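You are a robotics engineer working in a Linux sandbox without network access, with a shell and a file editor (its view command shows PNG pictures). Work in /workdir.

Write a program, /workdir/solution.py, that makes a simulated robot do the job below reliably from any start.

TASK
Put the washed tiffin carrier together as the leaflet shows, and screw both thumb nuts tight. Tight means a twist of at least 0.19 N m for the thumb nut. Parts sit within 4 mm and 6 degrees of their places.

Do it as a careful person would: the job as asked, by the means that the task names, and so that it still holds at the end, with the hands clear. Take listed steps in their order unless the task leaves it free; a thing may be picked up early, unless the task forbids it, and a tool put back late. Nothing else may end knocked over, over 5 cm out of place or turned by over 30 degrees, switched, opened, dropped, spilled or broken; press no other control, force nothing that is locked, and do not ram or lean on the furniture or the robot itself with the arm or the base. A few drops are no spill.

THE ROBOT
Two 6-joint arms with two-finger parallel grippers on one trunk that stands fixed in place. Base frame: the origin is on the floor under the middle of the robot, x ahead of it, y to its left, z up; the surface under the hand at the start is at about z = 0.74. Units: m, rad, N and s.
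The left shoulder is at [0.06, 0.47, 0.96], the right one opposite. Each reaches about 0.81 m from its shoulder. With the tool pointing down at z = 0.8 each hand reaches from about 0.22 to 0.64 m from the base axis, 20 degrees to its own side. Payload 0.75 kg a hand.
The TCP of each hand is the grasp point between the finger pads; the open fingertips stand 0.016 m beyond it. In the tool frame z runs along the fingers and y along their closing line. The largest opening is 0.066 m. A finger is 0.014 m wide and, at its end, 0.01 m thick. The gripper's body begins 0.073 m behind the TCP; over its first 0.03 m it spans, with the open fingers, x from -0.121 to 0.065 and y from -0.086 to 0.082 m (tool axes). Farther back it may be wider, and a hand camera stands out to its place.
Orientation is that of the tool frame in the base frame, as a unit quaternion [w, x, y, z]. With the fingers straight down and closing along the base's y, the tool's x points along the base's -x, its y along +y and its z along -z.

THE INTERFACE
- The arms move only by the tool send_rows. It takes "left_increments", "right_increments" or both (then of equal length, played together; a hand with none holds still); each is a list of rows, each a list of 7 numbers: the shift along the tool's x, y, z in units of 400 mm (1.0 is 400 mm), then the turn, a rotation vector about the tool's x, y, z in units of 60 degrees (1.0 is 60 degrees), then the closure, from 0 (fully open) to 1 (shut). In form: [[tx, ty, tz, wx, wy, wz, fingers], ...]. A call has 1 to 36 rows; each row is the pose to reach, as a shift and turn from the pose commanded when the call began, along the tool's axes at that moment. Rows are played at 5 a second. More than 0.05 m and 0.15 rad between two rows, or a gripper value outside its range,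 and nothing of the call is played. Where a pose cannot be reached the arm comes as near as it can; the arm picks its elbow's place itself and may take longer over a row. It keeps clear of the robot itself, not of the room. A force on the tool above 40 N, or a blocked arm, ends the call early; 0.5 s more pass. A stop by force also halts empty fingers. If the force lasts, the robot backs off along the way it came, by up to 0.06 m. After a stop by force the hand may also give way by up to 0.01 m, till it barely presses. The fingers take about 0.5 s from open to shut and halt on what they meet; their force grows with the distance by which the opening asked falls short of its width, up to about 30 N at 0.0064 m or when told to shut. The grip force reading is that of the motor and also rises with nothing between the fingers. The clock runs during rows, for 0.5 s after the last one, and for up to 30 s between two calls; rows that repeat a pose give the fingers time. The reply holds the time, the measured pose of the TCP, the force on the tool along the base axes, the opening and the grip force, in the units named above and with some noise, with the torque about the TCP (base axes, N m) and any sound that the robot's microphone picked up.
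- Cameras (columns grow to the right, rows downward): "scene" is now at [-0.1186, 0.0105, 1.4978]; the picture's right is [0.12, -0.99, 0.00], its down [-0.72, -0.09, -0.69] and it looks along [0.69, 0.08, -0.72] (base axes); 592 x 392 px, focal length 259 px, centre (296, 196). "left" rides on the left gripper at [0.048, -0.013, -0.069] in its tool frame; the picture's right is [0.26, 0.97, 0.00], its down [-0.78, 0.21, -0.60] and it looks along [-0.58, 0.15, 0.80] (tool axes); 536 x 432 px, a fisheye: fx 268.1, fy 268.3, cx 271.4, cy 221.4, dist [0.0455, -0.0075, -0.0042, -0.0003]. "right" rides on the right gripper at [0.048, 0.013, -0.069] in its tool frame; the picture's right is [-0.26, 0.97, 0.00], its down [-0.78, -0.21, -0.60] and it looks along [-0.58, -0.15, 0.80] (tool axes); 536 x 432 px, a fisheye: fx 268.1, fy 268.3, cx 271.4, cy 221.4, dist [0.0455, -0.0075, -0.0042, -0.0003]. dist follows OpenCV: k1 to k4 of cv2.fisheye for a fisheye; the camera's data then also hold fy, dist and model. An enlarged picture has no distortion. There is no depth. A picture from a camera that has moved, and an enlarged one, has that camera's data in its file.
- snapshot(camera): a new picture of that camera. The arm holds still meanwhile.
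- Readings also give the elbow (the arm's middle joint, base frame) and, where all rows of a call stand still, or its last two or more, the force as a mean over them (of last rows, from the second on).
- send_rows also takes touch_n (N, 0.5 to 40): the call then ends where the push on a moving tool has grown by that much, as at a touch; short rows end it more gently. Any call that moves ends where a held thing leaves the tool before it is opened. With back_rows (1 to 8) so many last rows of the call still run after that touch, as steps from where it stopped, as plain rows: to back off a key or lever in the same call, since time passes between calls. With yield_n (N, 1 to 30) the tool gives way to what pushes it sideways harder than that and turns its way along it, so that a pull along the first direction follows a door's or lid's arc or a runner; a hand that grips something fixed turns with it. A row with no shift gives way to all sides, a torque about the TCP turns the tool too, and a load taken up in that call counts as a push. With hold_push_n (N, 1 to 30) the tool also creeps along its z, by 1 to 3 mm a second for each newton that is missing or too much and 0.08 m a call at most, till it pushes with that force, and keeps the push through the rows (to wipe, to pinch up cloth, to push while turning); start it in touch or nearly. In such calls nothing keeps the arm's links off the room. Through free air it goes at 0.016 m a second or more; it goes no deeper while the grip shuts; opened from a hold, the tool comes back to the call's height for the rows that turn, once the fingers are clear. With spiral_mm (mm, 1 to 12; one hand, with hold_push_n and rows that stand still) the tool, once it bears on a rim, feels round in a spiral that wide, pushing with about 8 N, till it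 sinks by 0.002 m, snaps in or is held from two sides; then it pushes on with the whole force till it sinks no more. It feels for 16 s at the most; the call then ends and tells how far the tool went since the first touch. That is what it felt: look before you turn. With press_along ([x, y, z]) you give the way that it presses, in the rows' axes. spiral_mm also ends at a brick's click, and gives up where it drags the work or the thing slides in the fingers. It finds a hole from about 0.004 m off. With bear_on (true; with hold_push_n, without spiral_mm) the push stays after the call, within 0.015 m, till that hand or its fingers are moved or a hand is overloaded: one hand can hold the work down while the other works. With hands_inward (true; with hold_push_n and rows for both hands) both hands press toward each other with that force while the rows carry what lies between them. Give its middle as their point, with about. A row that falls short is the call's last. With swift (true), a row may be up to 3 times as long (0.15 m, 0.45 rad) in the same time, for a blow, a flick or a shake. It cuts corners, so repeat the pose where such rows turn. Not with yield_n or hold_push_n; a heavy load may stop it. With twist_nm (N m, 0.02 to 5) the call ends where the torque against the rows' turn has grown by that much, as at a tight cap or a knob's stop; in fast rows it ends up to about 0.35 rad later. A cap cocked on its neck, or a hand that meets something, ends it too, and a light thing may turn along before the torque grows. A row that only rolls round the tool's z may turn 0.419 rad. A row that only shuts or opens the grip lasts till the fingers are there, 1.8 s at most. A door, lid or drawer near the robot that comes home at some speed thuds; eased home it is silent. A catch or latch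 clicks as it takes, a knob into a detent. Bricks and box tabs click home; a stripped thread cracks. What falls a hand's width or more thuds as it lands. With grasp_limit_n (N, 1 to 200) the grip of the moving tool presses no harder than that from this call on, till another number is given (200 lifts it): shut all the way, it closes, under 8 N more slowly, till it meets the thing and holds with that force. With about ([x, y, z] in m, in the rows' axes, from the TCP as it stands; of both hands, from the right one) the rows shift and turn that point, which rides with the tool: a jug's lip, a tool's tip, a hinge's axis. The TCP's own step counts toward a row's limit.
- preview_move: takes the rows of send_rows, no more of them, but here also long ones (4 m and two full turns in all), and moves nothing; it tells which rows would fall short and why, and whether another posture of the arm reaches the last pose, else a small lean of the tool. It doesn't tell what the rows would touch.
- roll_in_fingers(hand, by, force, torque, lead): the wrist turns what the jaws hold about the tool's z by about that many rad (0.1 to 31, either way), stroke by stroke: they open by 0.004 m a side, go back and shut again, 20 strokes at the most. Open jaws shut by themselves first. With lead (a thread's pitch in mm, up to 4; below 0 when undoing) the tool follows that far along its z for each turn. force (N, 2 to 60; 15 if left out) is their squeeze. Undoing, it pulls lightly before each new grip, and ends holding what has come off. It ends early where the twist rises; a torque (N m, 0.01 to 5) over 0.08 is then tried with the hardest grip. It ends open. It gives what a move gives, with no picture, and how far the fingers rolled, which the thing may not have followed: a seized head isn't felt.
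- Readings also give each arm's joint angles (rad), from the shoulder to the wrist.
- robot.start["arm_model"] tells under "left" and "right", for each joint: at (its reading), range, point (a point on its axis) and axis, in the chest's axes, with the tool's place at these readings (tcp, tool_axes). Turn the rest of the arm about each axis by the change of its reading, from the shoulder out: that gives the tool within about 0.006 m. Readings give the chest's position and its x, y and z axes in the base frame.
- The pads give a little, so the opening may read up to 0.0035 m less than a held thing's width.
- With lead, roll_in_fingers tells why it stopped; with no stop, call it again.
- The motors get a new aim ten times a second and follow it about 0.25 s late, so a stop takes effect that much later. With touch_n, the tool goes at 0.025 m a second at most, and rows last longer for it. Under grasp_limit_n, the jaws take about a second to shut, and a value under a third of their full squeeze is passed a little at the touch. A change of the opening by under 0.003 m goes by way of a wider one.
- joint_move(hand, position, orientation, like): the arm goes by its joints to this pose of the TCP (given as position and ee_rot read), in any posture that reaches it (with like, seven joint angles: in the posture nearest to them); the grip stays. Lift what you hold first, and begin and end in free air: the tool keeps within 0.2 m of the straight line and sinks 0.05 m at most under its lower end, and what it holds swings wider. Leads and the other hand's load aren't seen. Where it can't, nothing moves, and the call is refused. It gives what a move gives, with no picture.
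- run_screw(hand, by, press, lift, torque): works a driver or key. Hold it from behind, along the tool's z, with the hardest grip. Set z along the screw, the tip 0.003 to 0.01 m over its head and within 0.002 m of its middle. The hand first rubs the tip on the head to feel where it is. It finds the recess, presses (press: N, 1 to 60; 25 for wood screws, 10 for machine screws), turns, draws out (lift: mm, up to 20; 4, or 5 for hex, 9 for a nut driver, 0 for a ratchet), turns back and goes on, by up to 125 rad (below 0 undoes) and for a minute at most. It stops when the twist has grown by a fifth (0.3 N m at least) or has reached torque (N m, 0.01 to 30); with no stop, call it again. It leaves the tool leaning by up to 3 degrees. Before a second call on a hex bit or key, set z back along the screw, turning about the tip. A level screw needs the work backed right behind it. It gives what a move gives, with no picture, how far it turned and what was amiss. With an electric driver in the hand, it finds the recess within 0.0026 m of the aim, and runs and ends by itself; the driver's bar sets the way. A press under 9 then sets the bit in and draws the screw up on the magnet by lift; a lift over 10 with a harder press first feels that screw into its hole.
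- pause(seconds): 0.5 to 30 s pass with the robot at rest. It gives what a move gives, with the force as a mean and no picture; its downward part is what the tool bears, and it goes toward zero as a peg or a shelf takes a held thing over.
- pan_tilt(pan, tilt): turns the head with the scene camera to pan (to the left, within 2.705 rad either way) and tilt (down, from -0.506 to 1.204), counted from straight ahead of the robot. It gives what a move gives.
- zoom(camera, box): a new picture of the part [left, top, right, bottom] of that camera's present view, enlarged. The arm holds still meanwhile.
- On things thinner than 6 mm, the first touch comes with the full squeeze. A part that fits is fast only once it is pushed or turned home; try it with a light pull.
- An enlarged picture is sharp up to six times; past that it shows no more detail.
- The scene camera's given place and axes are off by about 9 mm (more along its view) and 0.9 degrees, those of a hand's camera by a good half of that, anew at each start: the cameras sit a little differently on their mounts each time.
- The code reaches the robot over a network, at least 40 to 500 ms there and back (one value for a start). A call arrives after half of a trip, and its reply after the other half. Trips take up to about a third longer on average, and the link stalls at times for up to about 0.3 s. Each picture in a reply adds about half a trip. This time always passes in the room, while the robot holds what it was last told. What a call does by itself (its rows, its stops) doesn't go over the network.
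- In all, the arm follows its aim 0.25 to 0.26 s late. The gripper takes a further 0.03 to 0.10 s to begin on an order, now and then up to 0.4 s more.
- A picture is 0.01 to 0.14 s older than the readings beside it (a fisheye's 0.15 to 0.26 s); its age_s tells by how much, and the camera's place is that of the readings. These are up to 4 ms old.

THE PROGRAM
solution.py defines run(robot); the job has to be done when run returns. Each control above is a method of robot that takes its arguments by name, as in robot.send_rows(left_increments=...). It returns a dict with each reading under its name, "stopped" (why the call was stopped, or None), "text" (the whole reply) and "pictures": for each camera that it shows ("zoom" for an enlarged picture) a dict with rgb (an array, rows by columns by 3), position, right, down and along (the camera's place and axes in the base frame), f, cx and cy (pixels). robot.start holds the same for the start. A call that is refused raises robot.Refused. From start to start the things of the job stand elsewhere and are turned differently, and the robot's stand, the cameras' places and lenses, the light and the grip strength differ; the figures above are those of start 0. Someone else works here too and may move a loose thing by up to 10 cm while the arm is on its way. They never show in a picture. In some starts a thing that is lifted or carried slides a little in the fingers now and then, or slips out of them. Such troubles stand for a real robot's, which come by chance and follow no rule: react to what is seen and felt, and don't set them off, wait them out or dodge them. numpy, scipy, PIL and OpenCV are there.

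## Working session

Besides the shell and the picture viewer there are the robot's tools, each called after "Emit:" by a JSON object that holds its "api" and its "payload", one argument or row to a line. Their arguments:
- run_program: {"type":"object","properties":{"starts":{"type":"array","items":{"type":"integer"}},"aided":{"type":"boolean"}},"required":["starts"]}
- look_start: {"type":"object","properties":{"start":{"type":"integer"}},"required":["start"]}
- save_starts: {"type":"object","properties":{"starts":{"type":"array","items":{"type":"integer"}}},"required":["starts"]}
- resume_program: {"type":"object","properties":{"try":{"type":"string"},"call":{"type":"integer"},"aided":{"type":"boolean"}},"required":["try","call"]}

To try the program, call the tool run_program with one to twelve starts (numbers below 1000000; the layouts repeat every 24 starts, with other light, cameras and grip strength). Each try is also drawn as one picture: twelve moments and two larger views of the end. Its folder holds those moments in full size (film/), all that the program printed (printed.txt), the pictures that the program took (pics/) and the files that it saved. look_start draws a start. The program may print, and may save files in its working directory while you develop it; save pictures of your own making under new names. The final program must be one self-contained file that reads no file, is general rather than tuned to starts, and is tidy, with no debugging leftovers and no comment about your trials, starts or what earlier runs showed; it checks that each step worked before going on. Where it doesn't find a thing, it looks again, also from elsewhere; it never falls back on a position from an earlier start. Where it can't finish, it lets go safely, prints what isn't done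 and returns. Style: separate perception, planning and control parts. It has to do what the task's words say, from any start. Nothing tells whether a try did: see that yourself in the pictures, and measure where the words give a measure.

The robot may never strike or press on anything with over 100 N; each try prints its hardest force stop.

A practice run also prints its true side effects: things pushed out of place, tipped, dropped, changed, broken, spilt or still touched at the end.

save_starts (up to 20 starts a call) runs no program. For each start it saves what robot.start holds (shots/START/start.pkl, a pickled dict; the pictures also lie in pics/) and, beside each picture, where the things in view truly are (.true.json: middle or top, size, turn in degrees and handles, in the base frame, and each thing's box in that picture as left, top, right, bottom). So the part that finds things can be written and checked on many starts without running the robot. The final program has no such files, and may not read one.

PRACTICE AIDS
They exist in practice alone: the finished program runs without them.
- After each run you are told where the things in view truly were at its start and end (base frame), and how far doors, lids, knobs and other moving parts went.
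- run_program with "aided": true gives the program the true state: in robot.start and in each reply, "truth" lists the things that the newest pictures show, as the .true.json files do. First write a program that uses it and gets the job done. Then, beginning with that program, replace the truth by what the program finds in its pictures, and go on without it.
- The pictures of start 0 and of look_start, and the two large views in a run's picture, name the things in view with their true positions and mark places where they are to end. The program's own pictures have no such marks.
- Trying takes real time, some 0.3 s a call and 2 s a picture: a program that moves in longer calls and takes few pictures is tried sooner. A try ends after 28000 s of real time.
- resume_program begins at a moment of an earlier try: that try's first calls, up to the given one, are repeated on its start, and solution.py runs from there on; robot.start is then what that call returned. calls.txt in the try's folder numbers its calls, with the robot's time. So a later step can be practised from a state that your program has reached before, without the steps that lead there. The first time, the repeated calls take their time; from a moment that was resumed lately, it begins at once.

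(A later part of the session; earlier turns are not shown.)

```bash
cd /workdir; cat dev/p5_arm.py; cat dev/x_cycle.py
```

```text
from p3_parts import *  #DEV
from p4_linkage import *  #DEV
from scipy.spatial.distance import cdist

# ======================================================================================
# Control 1: one arm. It learns from its camera where its tool truly is, and leads its
# soft joints by as much as weight and friction hold them back.
# ======================================================================================


class Trouble(Exception):
    """A step did not work out."""


class Link:
    """The robot's controls, with the newest readings."""

    def __init__(self, robot):
        self.robot, self.readings = robot, dict(robot.start)

    def call(self, control, **arguments):
        try:
            reply = getattr(self.robot, control)(**arguments)
        except self.robot.Refused as refusal:
            raise Trouble(f"{control} was refused: {refusal}")
        self.readings.update(reply)
        self.calls = getattr(self, 'calls', 0) + 1  #DEV
        return reply


class ReadingError:
    """The nudge from the tool's read pose to its true one, as a Gaussian process over the postures."""

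    DEVIATIONS = np.r_[[1.2 * DEG] * 3, [2.5 * DEG] * 3,           # offsets of the joints
                       0.15 * DEG, 0.15 * DEG, 1.5 * DEG,          # their give under weight, per N m
                       0.01, 0.01, 0.004, 0.2 * DEG, 0.2 * DEG, DEG,   # offset of the scene camera's frame
                       [MM] * 3, [0.3 * DEG] * 3]                  # error left in the hand camera's mount
    LOCAL = np.diag(np.r_[[1.2 * MM] * 3, [0.3 * DEG] * 3] ** 2)

    def __init__(self, linkage):
        self.linkage = linkage
        self.postures, self.rows, self.errors, self.noises = [], [], [], []
        self.load = 0.0
        self.weights = np.zeros(len(self.DEVIATIONS))

    def features(self, q):
        jacobian, tool = self.linkage.jacobian(q), self.linkage.tool(q)
        rigid = np.tile(np.eye(6), q.shape[:-1] + (1, 1))
        rigid[..., :3, 3:] = np.swapaxes(cross(np.eye(3), tool[..., None, :3, 3]), -1, -2)
        own = np.zeros_like(rigid)
        own[..., :3, :3] = own[..., 3:, 3:] = tool[..., :3, :3]
        give = (jacobian * self.linkage.weight(q, self.load)[..., None, :])[..., [1, 2, 4]]
        return np.concatenate([jacobian, give, rigid, own], -1) * self.DEVIATIONS

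    def _kinship(self, postures):
        return np.exp(-cdist(postures, self.postures) / 0.6)

    def _local(self, postures):
        return np.kron(self._kinship(postures), self.LOCAL)

    def learn(self, q, error, noise):
        self.postures.append(q), self.rows.extend(self.features(q)), self.errors.extend(error), self.noises.append(noise)
        rows = np.array(self.rows)
        self._inverse = np.linalg.inv(rows @ rows.T + self._local(np.array(self.postures)) + block_diag(*self.noises))
        self._pulls = self._inverse @ self.errors
        self.weights = rows.T @ self._pulls

    def at(self, q):
        """The expected nudge for each of the postures."""
        nudge = self.features(q) @ self.weights
        if self.postures:
            nudge += (self._kinship(q.reshape(-1, 6)) @ self._pulls.reshape(-1, 6) @ self.LOCAL).reshape(q.shape)
        return nudge

    def covariance(self, q):
        rows = self.features(q)
        prior = rows @ rows.T + self.LOCAL
        if not self.postures:
            return prior
        between = rows @ np.array(self.rows).T + self._local(q[None])
        return prior - between @ self._inverse @ between.T


class Arm:
    SAG = np.array([0, 2.9, 3.0, 11, 10, 0]) * 1e-3                # rad per N m of weight
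    FRICTION = np.array([5.2, 3.0, 3.0, 2.5, 2.2, 4.8]) * 1e-3     # rad
    LOAD_FRICTION = np.array([0, 1.4, 1.6, 2.5, 0, 0]) * 1e-3      # rad per N m of weight

    def __init__(self, link, name):
        self.link, self.name, self.side = link, name, 1 if name == "left" else -1
        self.linkage = Linkage(link.readings["arm_model"][name], link.readings["chest position"])
        self.error = ReadingError(self.linkage)
        self.given_mount = self.mount = inverse(self.reading) @ View(link.readings["pictures"][name]).given
        self.command, self.closure = None, 0.0      # the command is None while it is not known
        self.held, self.in_hand = None, None

    @property
    def reading(self):
        w, x, y, z = self.link.readings[self.name + "_ee_rot"]
        return pose(self.link.readings[self.name + "_position"], Rotation.from_quat([x, y, z, w]).as_matrix())

    @property
    def opening(self):
        return max(0.0, self.link.readings[self.name + "_gripper_width"])

    @property
    def twist(self):
        """The torque that works against a roll of the tool, with the wrist's own friction."""
        return -float(self.reading[:3, 2] @ self.link.readings[self.name + "_wrist_torque"])

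    @property
    def joints(self):
        return self.linkage.joints(self.reading)

    @property
    def pose(self):
        return self.pose_at(self.joints)

    def pose_at(self, q):
        """Where the tool truly is at these joint readings."""
        return nudged(self.linkage.tool(q), self.error.at(q))

    def joints_for(self, goal):
        """The joint readings at which the tool truly is at the goal."""
        q = self.linkage.joints(goal)
        for _ in range(2):
            q = self.linkage.joints(nudged(goal, -self.error.at(q)))
        return q

    def hand(self, opening=None):
        return hand_shape(round((self.opening if opening is None else opening) / MM), self.side)

    def solids(self, q=None, opening=None):
        """The hand, the forearm and the upper arm in the present posture, or in any number of others."""
        q = np.atleast_2d(self.joints if q is None else q)
        elbow, wrist, _, axes = self.linkage.chain(q)
        links = [pose(elbow, axes_from(axes[:, 1], unit(end - elbow))) for end in (wrist, self.linkage.shoulder)]
        return [Node(place, self.hand(opening)) for place in self.pose_at(q)] + [Node(place, LINK) for place in np.concatenate(links)]

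    def trunk_room(self, q, opening=None):
        """How far the hand stays outside the zone round the trunk, which the robot keeps it out of by its readings."""
        tools = self.linkage.tool(q)
        x, _, z = np.moveaxis(tools[..., :3, :3] @ self.hand(opening).skin.T + tools[..., :3, 3:], -2, 0)
        return np.hypot(np.maximum(x - TRUNK_FRONT, 0), np.maximum(z - TRUNK_TOP, 0)).min() - 10 * MM

    def fix_command(self):
        """Makes the commanded pose known exactly, by commanding outright the one that holds the arm where it is."""
        q = self.joints
        self.command = self.linkage.tool(q + self.SAG * self.linkage.weight(q, self.error.load))
        x, y, z, w = Rotation.from_matrix(self.command[:3, :3]).as_quat().tolist()
        self.link.call("joint_move", hand=self.name, position=self.command[:3, 3].tolist(), orientation=[w, x, y, z],
                       like=list(self.link.readings[self.name + "_joint angles"]))

    def play(self, commands, closures=None, **options):
        """Sends the poses as rows, with the present closure unless one is given for each."""
        closures = np.full(len(commands), self.closure) if closures is None else np.array(closures, float)
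        for chunk in np.array_split(np.arange(len(commands)), 1 + (len(commands) - 1) // 36):
            relative = inverse(self.command) @ commands[chunk]
            rows = np.c_[relative[:, :3, 3] / 0.4, rotvec(relative) / (60 * DEG), closures[chunk]]
            reply = self.link.call("send_rows", **{self.name + "_increments": rows.tolist()}, **options)
            self.command, self.closure = commands[chunk[-1]], closures[chunk[-1]]
            if self.held:
                self.held.pose = self.pose @ self.in_hand
            if hindrance := reply["stopped"] or next((key for key in reply if "out of reach" in key), None):
                self.command = None
                raise Trouble(f"the {self.name} arm was stopped: {hindrance}")

    def follow(self, path, speed=0.16, **options):
        """Runs from the present posture through the postures of the path, and eases in at its end."""
        path = np.r_[self.joints[None], path]
        path = resampled(path, np.abs(np.diff(path, axis=0)).max(1) / 0.02)
        tools = self.linkage.tool(path)
        steps = difference(tools[1:], tools[:-1])
        lengths = np.maximum(np.linalg.norm(steps[:, :3], axis=1) / (0.2 * speed), np.linalg.norm(steps[:, 3:], axis=1) / 0.11)
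        rows = resampled(path, lengths, ease=True)[1:]
        moves = np.diff(np.r_[path[:1], rows], axis=0)
        sliding = np.sign(moves) * (np.abs(rows - path[0]).max(0) > 0.0008)
        rows, sliding = np.r_[rows, rows[-1:], rows[-1:]], np.r_[sliding, sliding[-1:], np.zeros((1, 6))]
        weight = self.linkage.weight(rows, self.error.load)
        leads = self.SAG * weight + sliding * (self.FRICTION + self.LOAD_FRICTION * np.abs(weight))
        self.play(self.linkage.tool(rows + leads), **options)

    def straight(self, start, goal):
        """The postures along a straight line between two poses."""
        step = difference(goal, start)
        count = int(max(norm(step[:3]) / 0.01, norm(step[3:]) / 0.1)) + 1
        return self.joints_for(nudged(start, np.outer(np.arange(1, count + 1) / count, step)))

    def move(self, *goals, speed=0.06):
        path = np.concatenate([self.straight(*leg) for leg in zip((self.pose,) + goals, goals)])
        if self.linkage.room(path).min() < 0:
            raise Trouble(f"the {self.name} arm cannot reach that far")
        self.follow(path, speed)

    def grip(self, opening, **options):
        self.closure = float(np.clip(1 - opening / WIDEST, 0, 1))
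        self.play(np.array([self.command] * 2), **options)

    def feel_for_hole(self):
        """Presses what the hand holds straight down and feels round till it sinks."""
        self.link.call("send_rows", **{self.name + "_increments": [[0, 0, 0, 0, 0, 0, self.closure]] * 4},
                       hold_push_n=4, spiral_mm=5, press_along=(-self.command[2, :3]).tolist())
        self.fix_command()
        self.held.pose = self.pose @ self.in_hand

    def hold(self, part):
        """Notes that the hand now carries the part, or nothing."""
        self.error.load = part.kind.mass if part else 0.0
        self.held, self.in_hand = part, part and inverse(self.pose) @ part.pose


def resampled(path, lengths, ease=False):
    """Points along a path whose legs have these lengths, at most one unit apart."""
    along = np.r_[0, np.cumsum(lengths + 1e-9)]
    if ease:
        count = int(along[-1]) + 4
        pace = np.minimum(1, np.minimum(0.45 * np.arange(1, count + 1), 0.3 * np.arange(count, 0, -1) - 0.15))
        marks = np.r_[0, np.cumsum(pace)] / pace.sum() * along[-1]
    else:
        marks = np.union1d(along, np.arange(along[-1]))
    return np.stack([np.interp(marks, along, values) for values in path.T], 1)
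import sys,os; os.environ['OMP_NUM_THREADS']=os.environ['OPENBLAS_NUM_THREADS']='1'; sys.path.insert(0,'/workdir/dev')
from p9_job import *
import p9_job, p8_planner, p7_eyes, p6_scene, p2_vision
for m in (p8_planner,p7_eyes,p6_scene,p2_vision): m.print=lambda *a,**k:None
CNT={}; DIR=[1]
def track(r):
    tr=r.get('truth') or []; fr=[t for t in tr if t['name']=='carrier frame']
    if not fr: return
    fr=fr[0]
    for t in tr:
        if t['name']=='thumb nut' and 0.92<t['centre'][2]<0.9345 and np.hypot(*(np.array(t['centre'][:2])-fr['centre'][:2]))<0.08:
            side='left' if t['centre'][1]>fr['centre'][1] else 'right'; yaw=t['yaw']-fr['yaw']
            s=CNT.setdefault(side,dict(yaw=yaw,total=0)); o=330 if DIR[0]==1 else 180
            s['total']+=-((yaw-s['yaw']+o)%360-o)/360; s['yaw']=yaw
class Rec(DEV.Recorder):
    def put(s,n,a,r): track(r); DEV.Recorder.put(s,n,a,r)
class X(Job):
    def assemble(self):
        scene=self.scene
        if not scene.tins[0].seated: self.place_frame()
        for part in scene.sequence():
            if part.pose is None: raise Trouble('not found')
            if not part.seated:
                DEV.log('=====',part.name); DEV.checkpoint(self)
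                if part.kind is NUT: self.planner.share_rods()
                self.bring(part,lambda:seat_poses(scene,part),seats=True)
            if part.kind is NUT: self.run_down(part,169.45*MM)
    def left_undone(self): return [p for p in self.scene.parts if p.kind is not FRAME and not p.seated]+[n for n in self.scene.nuts if n.seated and n.seat[2,3]>169.7*MM]
    def setup(self,nut,other,steady=True):
        arm,steadier=self.planner.arm_for(nut),self.planner.arm_for(other)
        self.travel(arm,backed_off(self.planner.nut_tool(nut),OVER_NUT))
        if steady: self.reach_nut(steadier,other,STEADY_LEAN); steadier.grip(0,grasp_limit_n=8)
        else: self.park(steadier)
        self.reach_nut(arm,nut); return arm,steadier
def turn(job,nut,sign,until=None,most=14):
    arm=job.planner.arm_for(nut); S=Strokes(arm); c=lambda:CNT[arm.name]['total']; out=['%.2f'%c()]; stuck=0; done=False
    f=np.mean([S.play([(sign*s,0,LOOSE) for s in ss]) for ss in ((-0.5,-1,-0.5,-0.5),(0,0))])
    for k in range(most):
        pre=[(sign*s,0,LOOSE) for s in ((0,-0.35,-1,-1) if k==0 else (1,0.35,-0.35,-1,-1))]+[(-sign,0,0)]*2
        for s in (-1/3,1/3,1):
            c0=c(); t=sign*(S.play(pre+[(sign*s,0,0)]*2)-f); pre=[]; d=sign*(c()-c0)*360
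            out.append('%.2f@%.2f'%(t,c())); stuck=stuck+1 if d<3 else 0
            done=(t>0.33 or stuck>=2) if sign>0 else (c()<until or stuck>=5)
            if done: break
        if done: break
    S.let_go(0); nut.seat[2,3]=(174.83-c())*MM
    DEV.log('X',arm.name[0].upper(),'on ' if sign>0 else 'off','f%.2f'%f,' '.join(out))
def rif(job,nut,n=6):
    arm=job.planner.arm_for(nut)
    for k in range(n):
        S=Strokes(arm); S.play([(s,0,LOOSE) for s in (-0.35,-0.8,-0.8)])
        r=job.link.call('roll_in_fingers',hand=arm.name,by=0.7,lead=1.0,torque=0.3,force=30)
        txt=[l for l in r['text'].split('\n') if not l.startswith(('left','right','chest','head','truth'))]
        d=difference(arm.reading,S.start); DEV.log('X rif',arm.name,'%.2f'%CNT[arm.name]['total'],txt,r['stopped'],DEV.fmt(d))
        arm.fix_command(); arm.grip(LOOSE); nut.seat[2,3]=(174.83-CNT[arm.name]['total'])*MM; arm.move(job.planner.nut_tool(nut),speed=0.03)
        if len(txt)>3: break
def run(robot):
    job=X(Rec(robot)); DEV.TROUBLES[1]=4; work(job); DIR[0]=0
    A,B=job.scene.nuts
    def phase(name,nut,other,steps,steady=True):
        DEV.log('X phase',name,{k:round(v['total'],2) for k,v in CNT.items()}); DEV.checkpoint(job)
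        for attempt in range(2):
            try:
                arm,steadier=job.setup(nut,other,steady)
                while steps:
                    s=steps.pop(0)
                    turn(job,nut,1) if s=='on' else turn(job,nut,-1,5.85) if s=='off' else job.reach_nut(arm,nut) if s=='look' else rif(job,nut)
                job.release(arm)
                if steady: job.release(steadier)
                return
            except Trouble as t:
                DEV.log('X TROUBLE',t); job.withdraw(); job.check_scene()
    phase(1,A,B,['on','off','on','look','off','on'])
    phase(2,B,A,['on','off','look','on'])
    phase(3,A,B,['off','look','on'])
    phase(4,B,A,['off','look','on','rif'])
    phase(5,A,B,['off','look','on','rif'],steady=False)
```

```bash
cd /workdir/runs; ls 035_start80 | head -20; grep -n -E "TROUBLE|=====" 035_start80/log.txt | cut -c1-200; echo; tail -40 035_start80/log.txt | cut -c1-220
```

```text
calls.txt
film
film.png
log.txt
ov
pics
printed.txt
solution.py
state112.pkl
state144.pkl
state182.pkl
state214.pkl
state246.pkl
state345.pkl
state46.pkl
state80.pkl
states.pkl
tape.pkl
37: 105.9 #46 ===== aside nut
76: 193.8 #80 ===== tin
118: 269.2 #112 ===== tin
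161: 351.4 #144 ===== tin
211: 438.2 #182 ===== lid
253: 509.1 #214 ===== handle
295: 580.2 #246 ===== nut
419: 874.6 #345 ===== nut
428: 900.2 #353 TROUBLE the fingers missed the nut
494:1147.4 #452 TROUBLE not found
562:1390.0 #550 TROUBLE not found
630:1631.6 #648 TROUBLE not found

1490.7 #591    picture 308
1490.7 #592    picture 309
1509.0 #595    picture 310
1509.0 #595 obs right surprise   -0.1   -0.1    0.3 | -0.04  -0.05  -0.01 fit 0.75 of 470 []
1509.0 #597    picture 311
1524.7 #600    picture 312
1524.7 #600 obs left surprise   -0.1    0.1    0.1 |  0.02  -0.00  -0.03 fit 0.73 of 878 []
1524.7 #602    picture 313
1524.7 #603    picture 314
1539.8 #606    picture 315
1539.8 #606 obs right surprise    0.7    0.2    0.4 |  0.03   0.04  -0.04 fit 0.73 of 1090 []
1539.8 #608    picture 316
1539.8 #609    picture 317
1553.9 #612    picture 318
1553.9 #612 obs left surprise   -0.0    0.2    0.2 |  0.01  -0.01   0.01 fit 0.85 of 144 []
1553.9 #614    picture 319
1553.9 #615    picture 320
1553.9 #616    picture 321
1553.9 #617    picture 322
1567.8 #620    picture 323
1567.8 #620 obs right surprise   -0.2   -0.2    0.3 | -0.02   0.04   0.02 fit 0.85 of 210 []
1567.8 #622    picture 324
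1567.8 #623    picture 325
1567.8 #624    picture 326
1567.8 #625    picture 327
1581.6 #628    picture 328
1581.6 #628 obs left surprise    0.0    0.1    0.3 | -0.01  -0.01  -0.00 fit 0.72 of 1035 []
1581.6 #630    picture 329
1594.4 #633    picture 330
1594.4 #633 obs right surprise    0.5   -0.1    0.1 | -0.01   0.07   0.02 fit 0.79 of 835 []
1594.4 #635    picture 331
1611.5 #639    picture 332
1611.5 #639 obs right surprise   -0.2   -0.5   -0.6 | -0.10   0.04  -0.03 fit 0.57 of 140 [0.28]
1611.5 #641 nut 0.30 [ 0.185 -0.026  0.753] [0.68 0.73 0.01]
1611.5 #641    picture 333
1611.5 #643    picture 334
1611.5 #644    picture 335
1611.5 #645    picture 336
1611.5 #646    picture 337
1631.6 #648 TROUBLE not found
```

```bash
cd /workdir/runs; grep -n -E "TROUBLE|=====" 035_start95/log.txt | cut -c1-200; echo; cat /workdir/dev/p6_scene.py
```

```text
38: 103.8 #48 ===== aside nut
80: 205.9 #85 ===== aside handle
103: 318.2 #109 TROUBLE the left arm was stopped: stopped in row 9 (left hand): the held thing left the tool; the commanded pose is now the measured one
118: 357.5 #126 ===== aside nut
157: 452.4 #161 ===== tin
169: 487.9 #173 TROUBLE the right arm was stopped: stopped in row 19 (right hand): the held thing left the tool; the commanded pose is now the measured one
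181: 493.4 #186 ===== tin
240: 640.1 #236 ===== tin
283: 712.4 #268 ===== tin
333: 787.1 #305 ===== lid
375: 854.2 #337 ===== handle
497:1006.5 #422 TROUBLE the handle did not go on to the rods
520:1048.3 #445 ===== handle
562:1118.9 #476 ===== nut
599:1196.1 #505 TROUBLE the nut or the frame is not where it should be

from p3_parts import *  #DEV
from contextlib import contextmanager
from itertools import permutations

# ======================================================================================
# Perception 3: what lies where. The scene camera, set level by the board, gives the frame
# in which everything is placed.
# ======================================================================================


class Part(Node):
    """One part of the carrier; its pose is None until it has been found."""

    def __init__(self, kind):
        super().__init__(None, kind.shape)
        self.kind, self.name, self.colour = kind, kind.name, None
        self.seat, self.seated = None, False        # its place in the frame's axes, and whether it is there
        self.twists = []                            # that a nut has stood up to, each time it was tightened

    def lose(self):
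        """Forgets where the part is."""
        self.pose, self.seated, self.twists = None, False, []

    def belief(self, shift, turn):
        """As spread; a round part keeps its turn about its own axis, which no picture shows."""
        spin = np.r_[0, 0, 0, self.pose[:3, 2]] * self.kind.round / (0.1 * DEG)
        return spread(shift, turn) + np.outer(spin, spin)


class Scene:
    def __init__(self):
        self.trunk = Node(pose(), trunk_shape())
        self.board, self.leaflet = Node(None, board_shape()), Node(None, leaflet_shape())
        self.frame, self.lid, self.handle = Part(FRAME), Part(LID), Part(HANDLE)
        self.tins, self.nuts = [Part(TIN) for _ in range(3)], [Part(NUT) for _ in range(2)]
        self.parts = [*self.tins, self.lid, self.frame, self.handle, *self.nuts]

    def solids(self, *left_out):
        return [node for node in (self.trunk, self.leaflet, *self.parts) if node.pose is not None and node not in left_out]

    def board_margin(self, points):
        """How far inside the board's rim the points lie."""
        return (BOARD_SIZE[:2] / 2 - np.abs(apply(inverse(self.board.pose), points)[..., :2])).min(-1)

    def table_margin(self, points):
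        """How far inside that part of the table the points lie which is sure to be there, going by the board."""
        return (BOARD_SIZE[:2] / 2 + (0, 0.2) - np.abs(apply(inverse(self.board.pose), points)[..., :2])).min(-1)

    def level(self, points, margin=0.0):
        """The height of the board or the table under the points."""
        return TABLE_TOP + BOARD_SIZE[2] * (self.board_margin(points) > -margin)

    def headroom(self, points):
        """How far the points stay above the board and the table."""
        return (points[..., 2] - self.level(points, 2 * MM)).min(-1)

    def set_order(self, tins):
        """Gives each part its seat, with the tins in this order from the bottom up."""
        self.tins = tins
        for layer, part in enumerate([*tins, self.lid]):
            part.seat = pose(EZ * (BASE_TOP + layer * TIN_PITCH))
        self.handle.seat = shifted(self.lid.seat, EZ * 10 * MM)

    def sequence(self):
        return [*self.tins, self.lid, self.handle, *self.nuts]

    @contextmanager
    def foreseen(self, station, part):
        """For a while sets the scene as it will be at the part's turn, with the frame at the station."""
        present, sequence = {other: other.pose for other in self.parts}, self.sequence()
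        self.frame.pose = station
        for earlier in sequence[:sequence.index(part)]:
            if earlier.kind is not NUT:
                earlier.pose = station @ earlier.seat
        try:
            yield
        finally:
            for other, place in present.items():
                other.pose = place

    def work_area(self):
        reach = BOARD_SIZE[:2] / 2 + 0.11
        return np.maximum(self.board.pose[:2, 3] - reach, (TRUNK_FRONT, -1)), self.board.pose[:2, 3] + reach

    def follow_frame(self):
        """Puts the seated parts where the frame now stands."""
        for part in self.parts:
            if part.seated:
                part.pose = self.frame.pose @ part.seat

    def on_rim(self, part):
        """Whether the part may be propped on the board's rim."""
        margins = self.board_margin(apply(part.pose, part.shape.skin))
        return margins.min() < 4 * MM and margins.max() > -4 * MM and self.board_margin(part.pose[:3, 3]) < 0.015

    def resting_belief(self, part, shift=0.02):
        rise, tilt = (5 * MM, 0.5 * BOARD_SIZE[2] / part.shape.radius) if self.on_rim(part) else (1 * MM, 0)
        return part.belief((shift, shift, rise), np.array([1, 1, 20]) * DEG + tilt)

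    def off_seat(self, part):
        """How far the part is from its seat, in the frame's axes, apart from turns that leave it the same."""
        off = inverse(self.frame.pose @ part.seat) @ part.pose
        return off[:3, 3], max(tilt_of(off), 0 if part.kind.round else abs(wrap(yaw_of(off), np.pi)))

    def over_frame(self, place):
        if self.frame.pose is None:
            return False
        x, y, z = apply(inverse(self.frame.pose), place[:3, 3])
        return np.hypot(x, y) < ROD_X + 0.01 and z > BASE_TOP / 2

    def sits_right(self, part):
        shift, turn = self.off_seat(part)
        return norm(shift) < 3.5 * MM and turn < (12 if part.kind is NUT else 4) * DEG

    def overlaps(self, part):
        """Whether the part, as placed, would run through something else."""
        middle = apply(part.pose, part.shape.skin.mean(0))
        return any(clearance(part, other) < -3 * MM or
                   (isinstance(other, Part) and norm((other.pose[:3, 3] - middle)[:2]) < 0.6 * other.shape.radius
                    and other.kind in (TIN, LID, NUT))
                   for other in self.solids(part))


def seat_play(part):
    """How firmly a seated part keeps its place in the frame."""
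    return spread(mm(0.4, 0.4, 2) if part.kind is NUT else 1.2 * MM, np.array([1.5, 1.5, 1]) * DEG)


def clearance(a, b):
    """The gap between two things, or some lower bound of it if they are far apart."""
    far = norm(a.pose[:3, 3] - b.pose[:3, 3]) - a.shape.radius - b.shape.radius
    return far if far > 0.03 else a.shape.distance(apply(inverse(a.pose) @ b.pose, b.shape.skin))


SLACK = 2       # pixels by which an edge may be off in a coarse search


def spots_between(low, high, step):
    counts = np.ceil((np.array(high) - low) / step).astype(int)
    x, y = (low[k] + (np.arange(counts[k]) + 0.5) / counts[k] * (high[k] - low[k]) for k in (0, 1))
    return grid(x, y, 0, 0, 0, 0)[:, :3]


def sweep(view, shape, stances, spots, cell, slack):
    """Slides the shape's outline round each spot in each stance; returns (score, stance, spot), the best first."""
    found, middle = [], shape.skin.mean(0)
    for spot in spots:
        if not view.busy(spot, 0.55 * cell + shape.radius, slack):
            continue
        offsets = grid(*[span(0.55 * cell, slack / view.scale(spot))] * 2, 0, 0, 0, 0)[:, :3]
        centre = spot + EZ * middle[2]
        shifts = view.project(centre + offsets) - view.project(centre)
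        for stance in stances:
            thing = Node(shifted(stance, spot), shape)
            outline = Outline(view, thing, (), gap=view.scale(spot) * min(shape.radius / 8, 0.02), margin=-60)
            if len(outline) > 12:
                scores = outline.slid(shifts, slack)
                found.append((scores.max(), stance, spot + offsets[scores.argmax()]))
    return sorted(found, key=lambda entry: -entry[0])


def support(views, thing, screens):
    """The share of the thing's outlines that the pictures bear out, and how much of them there is to see."""
    outlines = [Outline(view, thing, screens) for view in views]
    seen = sum(len(outline) for outline in outlines)
    return sum(outline.support() * len(outline) for outline in outlines) / max(seen, 1), seen


def in_sight(view, thing, screens):
    """Whether most of what the thing would show lies in the picture and is not hidden."""
    return len(Outline(view, thing, screens)) > 0.7 * len(Outline(view, thing, (), margin=-1000))


def best_fit(views, thing, starts, belief, screens, reaches=(8, 4, 2)):
    """Fits the thing from each of the starts, with the belief that belief(thing) gives; it stays where it fits best."""
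    fits = []
    for start in starts:
        thing.pose = start
        adjust(views, [thing], {thing: belief(thing)}, screens, reaches)
        fits.append((support(views, thing, screens)[0], thing.pose))
    thing.pose = max(fits, key=lambda entry: entry[0])[1]


def refit(views, part, belief, screens):
    """Searches round the pose of a part that may have slid or turned, and moves it only if that fits better."""
    starts = [part.pose]
    likeliest_step(views, [part], part, np.linalg.inv(belief), screens)
    starts.append(part.pose)
    if part.kind is TIN:
        part.pose = starts[0]
        best_step(views, [part], part, np.outer(span(8 * DEG, 0.5 * DEG), np.r_[0, 0, 0, part.pose[:3, 2]]), 3, screens)
        starts[0] = part.pose
    best_fit(views, part, starts, lambda _: belief, screens, (6, 2))


def nut_attitudes(scene, view, nut):
    """The poses in which a nut may lie and still show in the same place."""
    middle = EZ * 10 * MM
    stances, pixel = NUT.stances(45 * DEG), view.project(apply(nut.pose, middle))
    heights = stances[:, 2] @ np.r_[middle, 1] + scene.level(nut.pose[:3, 3])
    if scene.on_rim(nut):
        leans = grid((20 * DEG, 65 * DEG), 0, np.arange(8) * 45 * DEG, 0, 0, 0)[:, :3]
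        stances = np.r_[stances, pose(rotation=rot(leans * EZ) @ rot(leans * EX))]
        heights = np.r_[heights, np.full(len(leans), TABLE_TOP + 18 * MM)]
    return [pose(view.on_level(pixel, height) - stance[:3, :3] @ middle, stance[:3, :3]) for stance, height in zip(stances, heights)]


def plain_attitude(scene, view, place):
    """A nut's pose, stood upright on the board or the table if it nearly is, and otherwise spun so that its x axis is level."""
    axis, middle = place[:3, 2], EZ * NUT_MIDDLE
    if tilt_of(place) > 11 * DEG:
        return pose(place[:3, 3], axes_from(cross(axis, unit(cross(EZ, axis))), axis))
    standing_on = lambda height: view.on_level(view.project(apply(place, middle)), height + NUT_MIDDLE) - middle
    return pose(standing_on(scene.level(standing_on(TABLE_TOP + BOARD_SIZE[2]), 7 * MM)))


def settle(scene, views, part, screens):
    """Fits a part that is known within a centimetre or so; returns how well it fits."""
    scale = min(view.scale(part.pose[:3, 3]) for view in views)
    if part.kind in (TIN, FRAME):
        adjust(views, [part], {part: spread((0.01, 0.01, 1e-4), 1e-3)}, screens, reaches=(8 * MM * scale, 3 * MM * scale))
        best_step(views, [part], part, grid(span(2 * MM, 2 * MM), span(2 * MM, 2 * MM), 0, 0, 0, span(90 * DEG, DEG)), 2, screens)
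    turns = span(9 * DEG, 1.5 * DEG) if part.kind is HANDLE else 0
    best_step(views, [part], part, grid(span(9 * MM, 1.5 * MM), span(9 * MM, 1.5 * MM), 0, 0, 0, turns), 2, screens)
    starts = nut_attitudes(scene, views[0], part) if part.kind is NUT and scale > 1500 else [part.pose]
    best_fit(views, part, starts, scene.resting_belief, screens, (max(5, 2.5 * MM * scale), 3, 2))
    fit, seen = support(views, part, screens)
    if part.kind is NUT:
        part.pose = plain_attitude(scene, views[0], part.pose)
    return fit * min(1.0, seen / (0.6 * support(views, part, ())[1] + 1))


def likely_places(scene, view, kind, area, screens, count):
    """Up to count poses, the best first, in which the picture may show a part of this kind."""
    cell = min(0.1, 0.25 * (view.eye[2] - TABLE_TOP))
    spots = spots_between(*area, cell)
    spots[:, 2] = scene.level(spots)
    stances = kind.stances(12 * DEG if kind is HANDLE else 45 * DEG if kind is NUT else np.pi)
    found, tried, fits = sweep(view, kind.mark, stances, spots, cell, SLACK), [], []
    for score, stance, spot in found:
        if score < max(0.3, 0.5 * found[0][0]) or len(fits) == count:
            break
        if any(norm(spot - other) < 0.02 and (kind is NUT or abs(tilt - tilt_of(stance)) < 0.1) for other, tilt in tried):
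            continue
        tried.append((spot, tilt_of(stance)))
        part = Part(kind)
        part.pose = shifted(stance, view.on_level(view.project(spot), scene.level(spot)))
        if not scene.overlaps(part):
            fits.append((settle(scene, [view], part, screens), part.pose))
    print('   likely', kind.name, [(round(f, 2), round(tilt_of(p) / DEG)) for f, p in fits])  #DEV
    return [place for fit, place in sorted(fits, key=lambda entry: -entry[0]) if fit > 0.4]


def rough_board(view):
    """The board's pose, from where the colour that prevails in front of the robot is densest."""
    step, top = 0.01, TABLE_TOP + BOARD_SIZE[2]
    points = np.stack([*np.mgrid[0.05:0.95:step, -0.7:0.7:step], np.full((90, 140), top)], -1)
    tints = chroma(view.colours(view.project(points)))
    central = tints[(np.abs(points[..., :2] - (0.45, -0.04)) < (0.1, 0.2)).all(-1)]
    alike = np.abs(tints - np.median(central.real) - 1j * np.median(central.imag)) < 0.1
    density = cv2.blur(alike.astype(np.float32), tuple(int(n) for n in BOARD_SIZE[1::-1] / step))
    return pose(points[density > 0.99 * density.max()].mean(0))


def place_trunk(view, trunk):
    """Fits the robot's trunk to the nearest long edge that runs across the picture."""
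    steps = grid(span(0.04, MM), 0, 0, 0, 0, span(2 * DEG, 0.25 * DEG))
    scores = Outline(view, trunk, ()).scores(inverse(view.camera.pose) @ nudged(pose(), steps), 0)
    if scores.max() > 0.35:
        trunk.pose = nudged(pose(), steps[np.argmax(np.minimum(scores, 0.35) - steps[:, 0])])
        adjust([view], [trunk], {trunk: spread((0.01, 1e-4, 1e-4), (1e-4, 1e-4, 0.03))}, reaches=(3, 2))


def wall_colour(view, tin, screens):
    """The colour of the tin's outside."""
    facing = np.arctan2(*(view.eye - tin.pose[:3, 3])[1::-1])
    points = np.array([tin.pose[:3, 3] + 61 * MM * heading(facing + turn) + EZ * height
                       for turn in span(1.1, 0.05) for height in mm(12, 30, 35, 40)])
    return np.median(view.colours(view.project(points[~hidden_by(screens, view.eye, points)])), axis=0)


def chroma(colours):
    """Colours as complex numbers: the angle is the hue and the length the saturation."""
    return colours @ np.exp(2j * np.pi / 3 * np.arange(3)) / (colours.max(-1) + 5)


def hue_gap(part, other):
    return 0.0 if part.colour is None else abs(np.angle(chroma(part.colour) / chroma(other.colour)))


def stacking_order(view, leaflet, tins):
    """The tins from the bottom up, by which colour is drawn right above which on the leaflet."""
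    low_left, low_right, _, high_left = apply(leaflet.pose, LEAFLET_FACE)
    up, across = np.mgrid[0.02:0.98:300j, 0.02:0.98:420j][..., None]
    colours = view.colours(view.project(low_left + up * (high_left - low_left) + across * (low_right - low_left)))
    white_balance = 200 / np.median(colours, axis=(0, 1))
    drawn, real = chroma(colours * white_balance), chroma(np.array([tin.colour for tin in tins]) * white_balance)
    misses = np.abs(np.angle(drawn[..., None] / real))
    vivid = (np.abs(drawn) > 0.17) & (misses.min(-1) < 35 * DEG)
    patches = [cv2.erode((vivid & (misses.argmin(-1) == k)).astype(np.uint8), np.ones((2, 5))) for k in range(len(tins))]
    above = lambda low, high: sum(int((patches[low][:-rise] & patches[high][rise:]).sum()) for rise in range(2, 10))
    votes = {order: min(above(*pair) for pair in zip(order, order[1:])) for order in permutations(range(len(tins)))}
    best, second = sorted(votes, key=votes.get, reverse=True)[:2]
    print('votes', votes[best], votes[second])  #DEV
    return [tins[k] for k in best] if votes[best] > 2 * votes[second] + 20 else None
```

```bash
cd /workdir/runs; sed -n 415,470p 035_start80/log.txt | cut -c1-240; grep -n -E "^ *(34[5-9]|35[0-9]|360)\b" 035_start80/calls.txt | cut -c1-200; ls 035_start80/ov | tail -60 | head -30
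```

```text
 874.6 #345 obs left surprise    0.1   -0.3   -0.0 |  0.09  -0.04   0.06 fit 0.79 of 1164 [0.78 0.79]
 874.6 #345 stack [0.78 0.79] nut z 169.1
 874.6 #345    truth thumb nut [0.371, -0.08, 0.928] 24.0 0 [0.919, 0.936]
 874.6 #345    truth carrier frame [0.382, -0.007, 0.841] 82.0 0 [0.75, 0.931]
 874.6 #345 ===== nut
 874.6 #345 checkpoint 345 21:39:06 cpu 223 rss 126216 229124 2152736
 893.1 #349    picture 191
 893.1 #349 obs left surprise   -0.0    0.1   -0.5 | -0.21   0.01  -0.00 fit 0.84 of 142 [0.85]
 893.1 #351 nut 0.73 [0.41  0.389 0.74 ] [0. 0. 1.]
 893.1 #351    truth thumb nut [0.428, 0.397, 0.748] 162.0 0 [0.74, 0.757]
 893.1 #351    picture 192
 898.8 #352 at grasp   -1.5   -0.8   -0.3 |  0.05   0.26   0.01
 900.2 #353 gripped 0.0 24.1    0.0   -1.4   -0.2 | -0.11  -0.06  -0.03
 900.2 #353 TROUBLE the fingers missed the nut
 909.7 #359    picture 193
 909.7 #359 stack at [ 0.363 -0.015  0.752] 0.84
 909.7 #360    picture 194
 909.7 #360 on frame nut (0.3963622407254429, 74) (array([-0.00355736,  0.00012638, -0.0025864 ]), 0.18583837591063676)
 909.7 #360    picture 195
 917.7 #362    picture 196
 917.7 #362 obs left surprise   -0.0   -0.1    0.7 |  0.01  -0.19  -0.09 fit 0.68 of 852 []
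 917.7 #364    picture 197
 929.3 #367    picture 198
 929.3 #367 obs right surprise    0.0   -0.1    0.9 |  0.09  -0.03   0.06 fit 0.78 of 586 []
 929.3 #369    picture 199
 929.3 #370    picture 200
 929.3 #371    picture 201
 944.2 #374    picture 202
 944.2 #374 obs left surprise    0.2    0.1    0.4 |  0.00  -0.12   0.04 fit 0.74 of 716 []
 944.2 #376    picture 203
 958.6 #379    picture 204
 958.6 #379 obs right surprise   -0.2   -0.2    0.9 | -0.04  -0.04   0.02 fit 0.70 of 1240 []
 973.9 #383    picture 205
 973.9 #383 obs left surprise   -0.1    0.4    0.5 |  0.16  -0.17   0.04 fit 0.72 of 1090 []
 973.9 #385    picture 206
 973.9 #386    picture 207
 991.8 #389    picture 208
 991.8 #389 obs right surprise   -0.4   -1.1    2.1 | -0.13  -0.11  -0.08 fit 0.70 of 1280 []
 991.8 #391    picture 209
1008.4 #394    picture 210
1008.4 #394 obs left surprise   -0.3    0.1   -0.2 |  0.12  -0.11  -0.05 fit 0.77 of 566 []
1008.4 #396    picture 211
1008.4 #397    picture 212
1026.2 #400    picture 213
1026.2 #400 obs right surprise   -0.6   -0.3    1.0 |  0.00  -0.10   0.07 fit 0.76 of 460 []
1026.2 #402    picture 214
1026.2 #403    picture 215
1043.4 #406    picture 216
1043.4 #406 obs left surprise   -0.2    0.3    0.8 | -0.07  -0.01  -0.03 fit 0.73 of 879 []
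1043.4 #408    picture 217
1057.6 #411    picture 218
1057.6 #411 obs right surprise    1.6    0.4    0.8 | -0.05   0.21  -0.15 fit 0.74 of 1103 []
1057.6 #413    picture 219
1057.6 #414    picture 220
1071.7 #417    picture 221
1071.7 #417 obs left surprise   -0.2    0.3    0.6 | -0.05   0.01  -0.04 fit 0.85 of 145 []
345:345 876.5 s zoom
346:346 886.1 s send_rows
347:347 887.5 s send_rows
348:348 893.1 s send_rows
349:349 893.4 s snapshot
350:350 894.4 s snapshot
351:351 894.9 s zoom
352:352 898.8 s send_rows
353:353 900.2 s send_rows
354:354 901.7 s send_rows
355:355 904.7 s send_rows
356:356 909.7 s send_rows
357:357 910.0 s zoom
358:358 910.5 s zoom
359:359 911.2 s zoom
360:360 912.0 s zoom
278_found.jpg
279_obs.jpg
280_found.jpg
281_obs.jpg
282_found.jpg
283_obs.jpg
284_nut.jpg
285_found.jpg
286_found.jpg
287_found.jpg
288_found.jpg
289_stack.jpg
290_onframe.jpg
291_survey.jpg
292_obs.jpg
293_found.jpg
294_obs.jpg
295_found.jpg
296_found.jpg
297_found.jpg
298_obs.jpg
299_found.jpg
300_found.jpg
301_obs.jpg
302_obs.jpg
303_found.jpg
304_obs.jpg
305_found.jpg
306_found.jpg
307_obs.jpg
```

```bash
cd /workdir; cat dev/p7_eyes.py; cat dev/st.py | head -40
```

```text
from p5_arm import *  #DEV
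from p6_scene import *  #DEV

# ======================================================================================
# Perception 4: taking pictures, and keeping the scene and the arms' true places up to date.
# ======================================================================================

import devtools as DEV  #DEV
GOOD_FIT = 0.58         # the least support of a part that is there


class Eyes:
    def __init__(self, link, scene, arms):
        self.link, self.scene, self.arms = link, scene, arms
        self.whole = None

    def _with_arms(self, view, *left_out):
        view.screens = view.screens + [node for arm in self.arms if arm not in left_out for node in arm.solids()]
        return view

    def _snapshot(self, name, camera=None):
        return View(self.link.call("snapshot", camera=name)["pictures"][name], camera, name)

    def face_table(self, pan):
        self.link.call("pan_tilt", pan=pan, tilt=0.85)
        self.whole = self._snapshot("scene")

    def _zoom(self, camera, box):
        return self.link.call("zoom", camera=camera, box=[float(edge) for edge in box])["pictures"]["zoom"]

    def close_up(self, things, wide=None):
        """An enlarged picture of the things, from the head or from the hand that took the wide picture."""
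        wide = wide or self.whole
        pixels = wide.project(np.concatenate([apply(thing.pose, thing.shape.skin) for thing in things]))
        half = wide.size / 2 * np.clip(((np.ptp(pixels, axis=0) * 1.1 + 14) / wide.size).max(), 1 / 6 if wide is self.whole else 1 / 3, 1)
        middle = np.clip((pixels.min(0) + pixels.max(0)) / 2, half, wide.size - half)
        view = View(self._zoom(wide.name, np.r_[middle - half, middle + half]), wide.camera)
        view.screens = wide.screens
        return self._with_arms(view) if wide is self.whole else view

    def overview(self):
        """Two enlarged pictures side by side, which together show the table."""
        width, height = self.whole.size / 3
        bottom = np.clip(self.whole.project(apply(self.scene.trunk.pose, (TRUNK_FRONT, 0, TRUNK_TOP)))[1] + 4, height, 3 * height)
        boxes = [np.array([left, bottom - height, left + width, bottom]) for left in (0.5 * width, 1.5 * width)]
        tiles = [self._zoom("scene", box) for box in boxes]
        gains = [self.whole.rgb[top:low, left:right].mean((0, 1)) / tile["rgb"].mean((0, 1))
                 for tile, (left, top, right, low) in zip(tiles, np.round(boxes).astype(int))]
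        joined = np.hstack([tile["rgb"] * gain for tile, gain in zip(tiles, gains)])
        return self._with_arms(View(dict(tiles[0], rgb=joined), self.whole.camera))

    def find_furniture(self, overview):
        """Finds the board, sets the scene camera level by it and by the parts on it, and finds the leaflet."""
        scene, board, leaflet = self.scene, self.scene.board, self.scene.leaflet
        large = [*scene.tins, scene.lid, scene.frame]
        board.pose = rough_board(self.whole)
        place_trunk(self.whole, scene.trunk)
        best_step([self.whole], [board], board, grid(*[span(0.03, 0.005)] * 2, 0, 0, 0, span(12 * DEG, DEG)), 2, [scene.trunk])
        self.level_camera(overview, [], (12, 8, 5, 3, 2))
        self.search(overview, large, scene.work_area())
        self.level_camera(overview, [part for part in large if part.pose is not None and scene.board_margin(part.pose[:3, 3]) > 0.02],
                          (8, 5, 3, 2))
        spots = spots_between((0.6, -0.5), (1.0, 0.5), 0.1) + EZ * TABLE_TOP
        stances = about_z(span(12 * DEG, 3 * DEG))
        leaflet.pose = shifted(*sweep(self.whole, leaflet.shape, stances, spots, 0.1, 2)[0][1:])
        adjust([self.whole], [leaflet], {leaflet: spread((0.05, 0.05, MM), (0.003, 0.003, 0.1))}, reaches=(5, 3, 2))
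        return min(support([overview], board, scene.solids())[0], support([self.whole], leaflet, [])[0])

    def level_camera(self, view, parts, reaches):
        """Moves the scene camera till the board, and these parts on it, lie flat at the board's height."""
        things, trunk = [self.scene.board, *parts], self.scene.trunk
        beliefs = {thing: spread((0.05, 0.05, 1e-4), (1e-4, 1e-4, 0.1)) for thing in things}
        flat = {thing: upright(*thing.pose[:2, 3], TABLE_TOP + BOARD_SIZE[2], yaw_of(thing.pose)) for thing in things}
        fringe = Rider(view.camera, inverse(view.camera.pose) @ shifted(trunk.pose, EX * 5 * MM), trunk.shape)
        adjust([view], things, {**beliefs, view.camera: spread(0.009, DEG)}, [fringe], reaches, {**flat, view.camera: view.given})
        place_trunk(self.whole, trunk)

    def search(self, view, parts, area):
        """Looks for the parts in one picture, and checks each likely place in a close-up."""
        scene, wide = self.scene, view if view.name else None
        for part in parts:
            part.pose = None
        for screen in scene.solids() + view.screens:
            view.blank(screen, SLACK)
        for kind in dict.fromkeys(part.kind for part in parts):
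            wanted, found = [part for part in parts if part.kind is kind], Part(kind)
            for found.pose in likely_places(scene, view, kind, area, scene.solids(), len(wanted) + 3):
                if not wanted or scene.overlaps(found):
                    continue
                near = self.close_up([found], wide)
                fit = settle(scene, [near], found, scene.solids())
                print(f'  {kind.name} sweep 0.00 fit {fit:.2f}', found.pose[:3, 3].round(3), round(tilt_of(found.pose) / DEG))  #DEV
                DEV.show(near, [found], scene.solids(), 'found')  #DEV
                if fit > GOOD_FIT:
                    found.colour = wall_colour(near, found, scene.solids()) if kind is TIN else None
                    part = min(wanted, key=lambda part: hue_gap(part, found))
                    part.pose, part.colour = found.pose, found.colour
                    wanted.remove(part)
                    view.blank(part, SLACK)

    def hand_view(self, arm):
        """A picture from the hand, with its camera placed as the arm believes."""
        view = self._snapshot(arm.name, Node(arm.pose @ arm.mount))
        own_hand = hand_shape(round(arm.opening / MM), arm.side, camera=False)
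        view.screens.append(Rider(view.camera, inverse(arm.mount), own_hand))
        return self._with_arms(view, arm)

    def examine(self, arm, part):
        """Places a part as the hand before it sees it, seeking round about if need be; tells whether it was found."""
        spot = part.pose[:2, 3]
        found = self.observe([arm], [part])[0] > GOOD_FIT
        if part.kind is NUT:
            near = self.close_up([part], self.hand_view(arm))
            fit = settle(self.scene, [near], part, self.scene.solids(part))
            DEV.log('nut', '%.2f' % fit, part.pose[:3, 3].round(3), part.pose[:3, 2].round(2)); DEV.truth('nut', near=part.pose); DEV.show(near, [part], [], 'nut')  #DEV
            found = fit > GOOD_FIT
        if not found:
            self.search(self.hand_view(arm), [part], (spot - 0.13, spot + 0.13))
        return part.pose is not None

    def find_stack(self, overview):
        """Follows the frame, with the parts that sit in it, to where it now stands, and notes those that have gone."""
        scene = self.scene
        top = [part for part in [*scene.tins, scene.handle] if part.seated][-1]
        stack, known = [scene.frame] + [part for part in scene.parts if part.seated], scene.frame.pose
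        for reach in (0.01, 0.13):
            spot = known[:3, 3]
            stances = nudged(pose(EZ * top.seat[2, 3], scene.frame.pose[:3, :3]), grid(0, 0, 0, 0, 0, span(6 * reach, 6 * DEG)))
            spots = spots_between(spot[:2] - reach, spot[:2] + reach, 0.1) + EZ * spot[2]
            for _, stance, spot in sweep(overview, top.shape, stances, spots, min(0.1, 2 * reach), SLACK)[:1]:
                scene.frame.pose = pose(spot, stance[:3, :3])
            scene.follow_frame()
            near, ties = self.close_up(stack), {part: Rider(scene.frame, part.seat, part.shape) for part in stack[1:]}
            adjust([near], stack, {scene.frame: scene.resting_belief(scene.frame), **{part: seat_play(part) for part in ties}},
                   scene.solids(), (12, 6, 3, 2), ties)
            fit = support([near], top, scene.solids())[0]
            DEV.show(near, stack, [], 'stack'); DEV.log('stack at', scene.frame.pose[:3, 3].round(3), '%.2f' % fit)  #DEV
            if fit > GOOD_FIT:
                for nut in scene.nuts:
                    if nut.seated and in_sight(near, nut, scene.solids()) and support([near], nut, scene.solids())[0] < 0.45:
                        nut.lose()
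                return scene.follow_frame()
            scene.frame.pose = known
        scene.follow_frame()
        for part in scene.sequence()[scene.sequence().index(top):]:
            part.lose()
        raise Trouble(f"the frame was not found with its {top.name} on it")

    def find_on_frame(self, part):
        """Looks whether the part has come to rest on the frame, in its seat or where it was last seen."""
        scene = self.scene
        starts = [scene.frame.pose @ part.seat] + [part.pose] * (part.pose is not None)
        near = self.close_up([Node(start, part.shape) for start in starts])
        best_fit([near], part, starts, lambda part: part.belief(4 * MM, 5 * DEG), scene.solids(part), (12, 6, 3, 2))
        DEV.show(near, [part], scene.solids(part), 'onframe'); DEV.log('on frame', part.name, support([near], part, scene.solids(part)), scene.off_seat(part))  #DEV
        if support([near], part, scene.solids(part))[0] > GOOD_FIT + 0.1:
            part.seated = scene.sits_right(part)
        else:
            part.lose()

    def find_mount(self, arm):
        """Finds where the hand's camera sits, from how it sees the fingers."""
        view = self._snapshot(arm.name, Node(arm.given_mount))
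        fingers = Node(pose(), finger_edges(round(arm.opening / MM, 1)))
        best_step([view], [fingers], view.camera, grid(span(0.012, 0.002), span(0.012, 0.002), span(0.015, 0.003), 0, 0, 0), 3)
        adjust([view], [fingers], {view.camera: spread(0.005, 0.5 * DEG)}, reaches=(6, 3, 2), before={view.camera: arm.given_mount})
        arm.mount = view.camera.pose
        DEV.show(view, [fingers], [], 'mount')  #DEV
        DEV.log('mount', arm.name, DEV.fmt(difference(arm.mount, arm.given_mount)), support([view], fingers, [])[0])  #DEV
        return support([view], fingers, [])[0]

    def observe(self, arms, focus=(), head=False):
        """Fits the hands' cameras and the parts in focus to new pictures, and teaches the arms where they are.

        The parts in focus are left placed just as the first hand sees them. Returns how well each of them fits.
        """
        DEV.dump('observe', arms=arms, focus=focus, head=head)  #DEV
        scene, carried = self.scene, [arm.held for arm in self.arms if arm.held]
        views = [self.hand_view(arm) for arm in arms]
        views += [self.close_up(focus[:1], view) for view in views[1:]] + ([self.close_up(focus)] if head else [])
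        standing = [scene.board] + scene.solids(scene.trunk, *carried)
        before = {node: node.pose for node in standing + carried + [view.camera for view in views]}
        beliefs = {node: spread(mm(2, 2, 1), np.array([0.4, 0.4, 1]) * DEG) for node in standing}
        beliefs.update({part: scene.resting_belief(part, 5 * MM) for part in [scene.frame, *focus] if part in standing})
        for part in scene.parts:
            if part.seated:
                before[part], beliefs[part] = Rider(scene.frame, part.seat, part.shape), seat_play(part)
        for arm, view in zip(arms, views):
            to_camera = lever(view.eye - arm.pose[:3, 3])
            covariance = to_camera @ (2 * arm.error.covariance(arm.joints)) @ to_camera.T
            load = [Rider(view.camera, inverse(arm.mount) @ arm.in_hand, arm.held.shape)] if arm.held else []
            likeliest_step([view], standing, view.camera, covariance, [scene.trunk, *load])
            beliefs[view.camera] = np.linalg.inv(covariance)
            for rider in load:
                before[arm.held], arm.held.pose = rider, rider.pose
        beliefs.update({part: part.belief(3 * MM, 4 * DEG) for part in carried})
        adjust(views, standing + carried, beliefs, [scene.trunk], (6, 3), before)
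        for part in carried:
            refit(views, part, beliefs[part], scene.solids(part))
        covariances = adjust(views, standing + carried, beliefs, [scene.trunk], (3, 2)[not carried:], before)
        fits = [support(views, part, scene.solids(part))[0] for part in focus]
        for view in views: DEV.show(view, standing + carried, [scene.trunk], 'obs')  #DEV
        for arm, view in zip(arms, views):
            seen = [support([view], node, scene.solids(node)) for node in standing]
            borne_out = sum(fit * count for fit, count in seen)
            tool = view.camera.pose @ inverse(arm.mount)
            DEV.log('obs', arm.name, 'surprise', DEV.fmt(difference(tool, arm.pose)), 'fit %.2f of %d' % (borne_out / (1 + sum(c for _, c in seen)), sum(c for _, c in seen)), np.round(fits, 2))  #DEV
            if borne_out > 0.45 * sum(count for _, count in seen) + 20:
                to_tool = lever(tool[:3, 3] - view.eye)
                noise = to_tool @ covariances[view.camera] @ to_tool.T + np.linalg.inv(spread(0.5 * MM, 0.15 * DEG))
                arm.error.learn(arm.joints, difference(tool, arm.reading), noise)
        as_seen = arms[0].pose @ arms[0].mount @ inverse(views[0].camera.pose) if not carried else pose()
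        seen = [part for part, fit in zip(focus, fits) if fit > GOOD_FIT]
        seen += [scene.frame] * any(part.seated for part in seen)
        for node in sorted(standing, key=lambda node: isinstance(before[node], Rider)):
            expected = before[node]
            node.pose = as_seen @ node.pose if node in seen else expected.pose if isinstance(expected, Rider) else expected
        for arm in self.arms:
            arm.hold(arm.held)
        return fits
import os; os.environ['OMP_NUM_THREADS']=os.environ['OPENBLAS_NUM_THREADS']='1'
import sys,time,pickle; from p9_job import *; from dbg import fmt,overlay
np.set_printoptions(linewidth=200,suppress=True,precision=3)
def at(run,call):
    """The job as it stood at a checkpoint, on the tape."""
    os.makedirs('/workdir/tmp/st',exist_ok=True); os.chdir('/workdir/tmp/st'); R=DEV.Replay('/workdir/runs/'+run); job=Job(R); DEV.JOB[0]=None
    DEV.restore(job,pickle.load(open(f'/workdir/runs/{run}/state{call}.pkl','rb'))); seek(job,call); job.ready=True; return job
def seek(job,call):
    R=job.link.robot; R.i=job.link.calls=call
    for n,a,r in R.T[1:call+1]: job.link.readings.update({k:v for k,v in r.items() if k!='pictures'})
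def why(job,part,place,lift=LIFT,top=6):
    S=job.scene; P=job.planner; g=grasps_for(part.kind); c=P._hold_costs((place@g.poses)[None],np.array([lift]))[:,0]+g.costs/2; ob=Obstacles(S,S.solids(part))
    print(part.name,place[:3,3].round(3),'axis',place[:3,2].round(2),'reachable',np.isfinite(c).sum(1))
    for a,arm in enumerate(job.arms):
        ks=np.argsort(c[a])[:np.isfinite(c[a]).sum()]
        cr=np.array([P._crowding(arm,ob,Node(place,part.shape),place@g.poses[k],g.openings[k],lift,False) for k in ks])
        print(' ',arm.name,'clear',np.isfinite(cr).sum(),[(int(k),round(float(c[a,k]),2),round(float(x),2),round(tilt_of(place@g.poses[k]@pose(rotation=DOWN))/DEG)) for k,x in zip(ks,cr) if np.isfinite(x)][:top])
        rows=[]
        for k,x in zip(ks,cr):
            if np.isinf(x):
                sol=arm.solids(arm.joints_for(np.array([place@g.poses[k],backed_off(place@g.poses[k])])),g.openings[k])
                L=[(getattr(o,'name','furn'),round(min(clearance(n,o) for n in sol)*1000)) for o in S.solids(part)]; L=[l for l in L if l[1]<5]
                fl=round(min((apply(n.pose,n.shape.skin)[:,2]-S.level(apply(n.pose,n.shape.skin),0.002)).min() for n in sol)*1000)
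                rows.append((-min([l[1] for l in L]+[fl]),int(k),round(tilt_of(place@g.poses[k]@pose(rotation=DOWN))/DEG),L,fl))
        for r in sorted(rows)[:3]: print('     ',r[1:])
```

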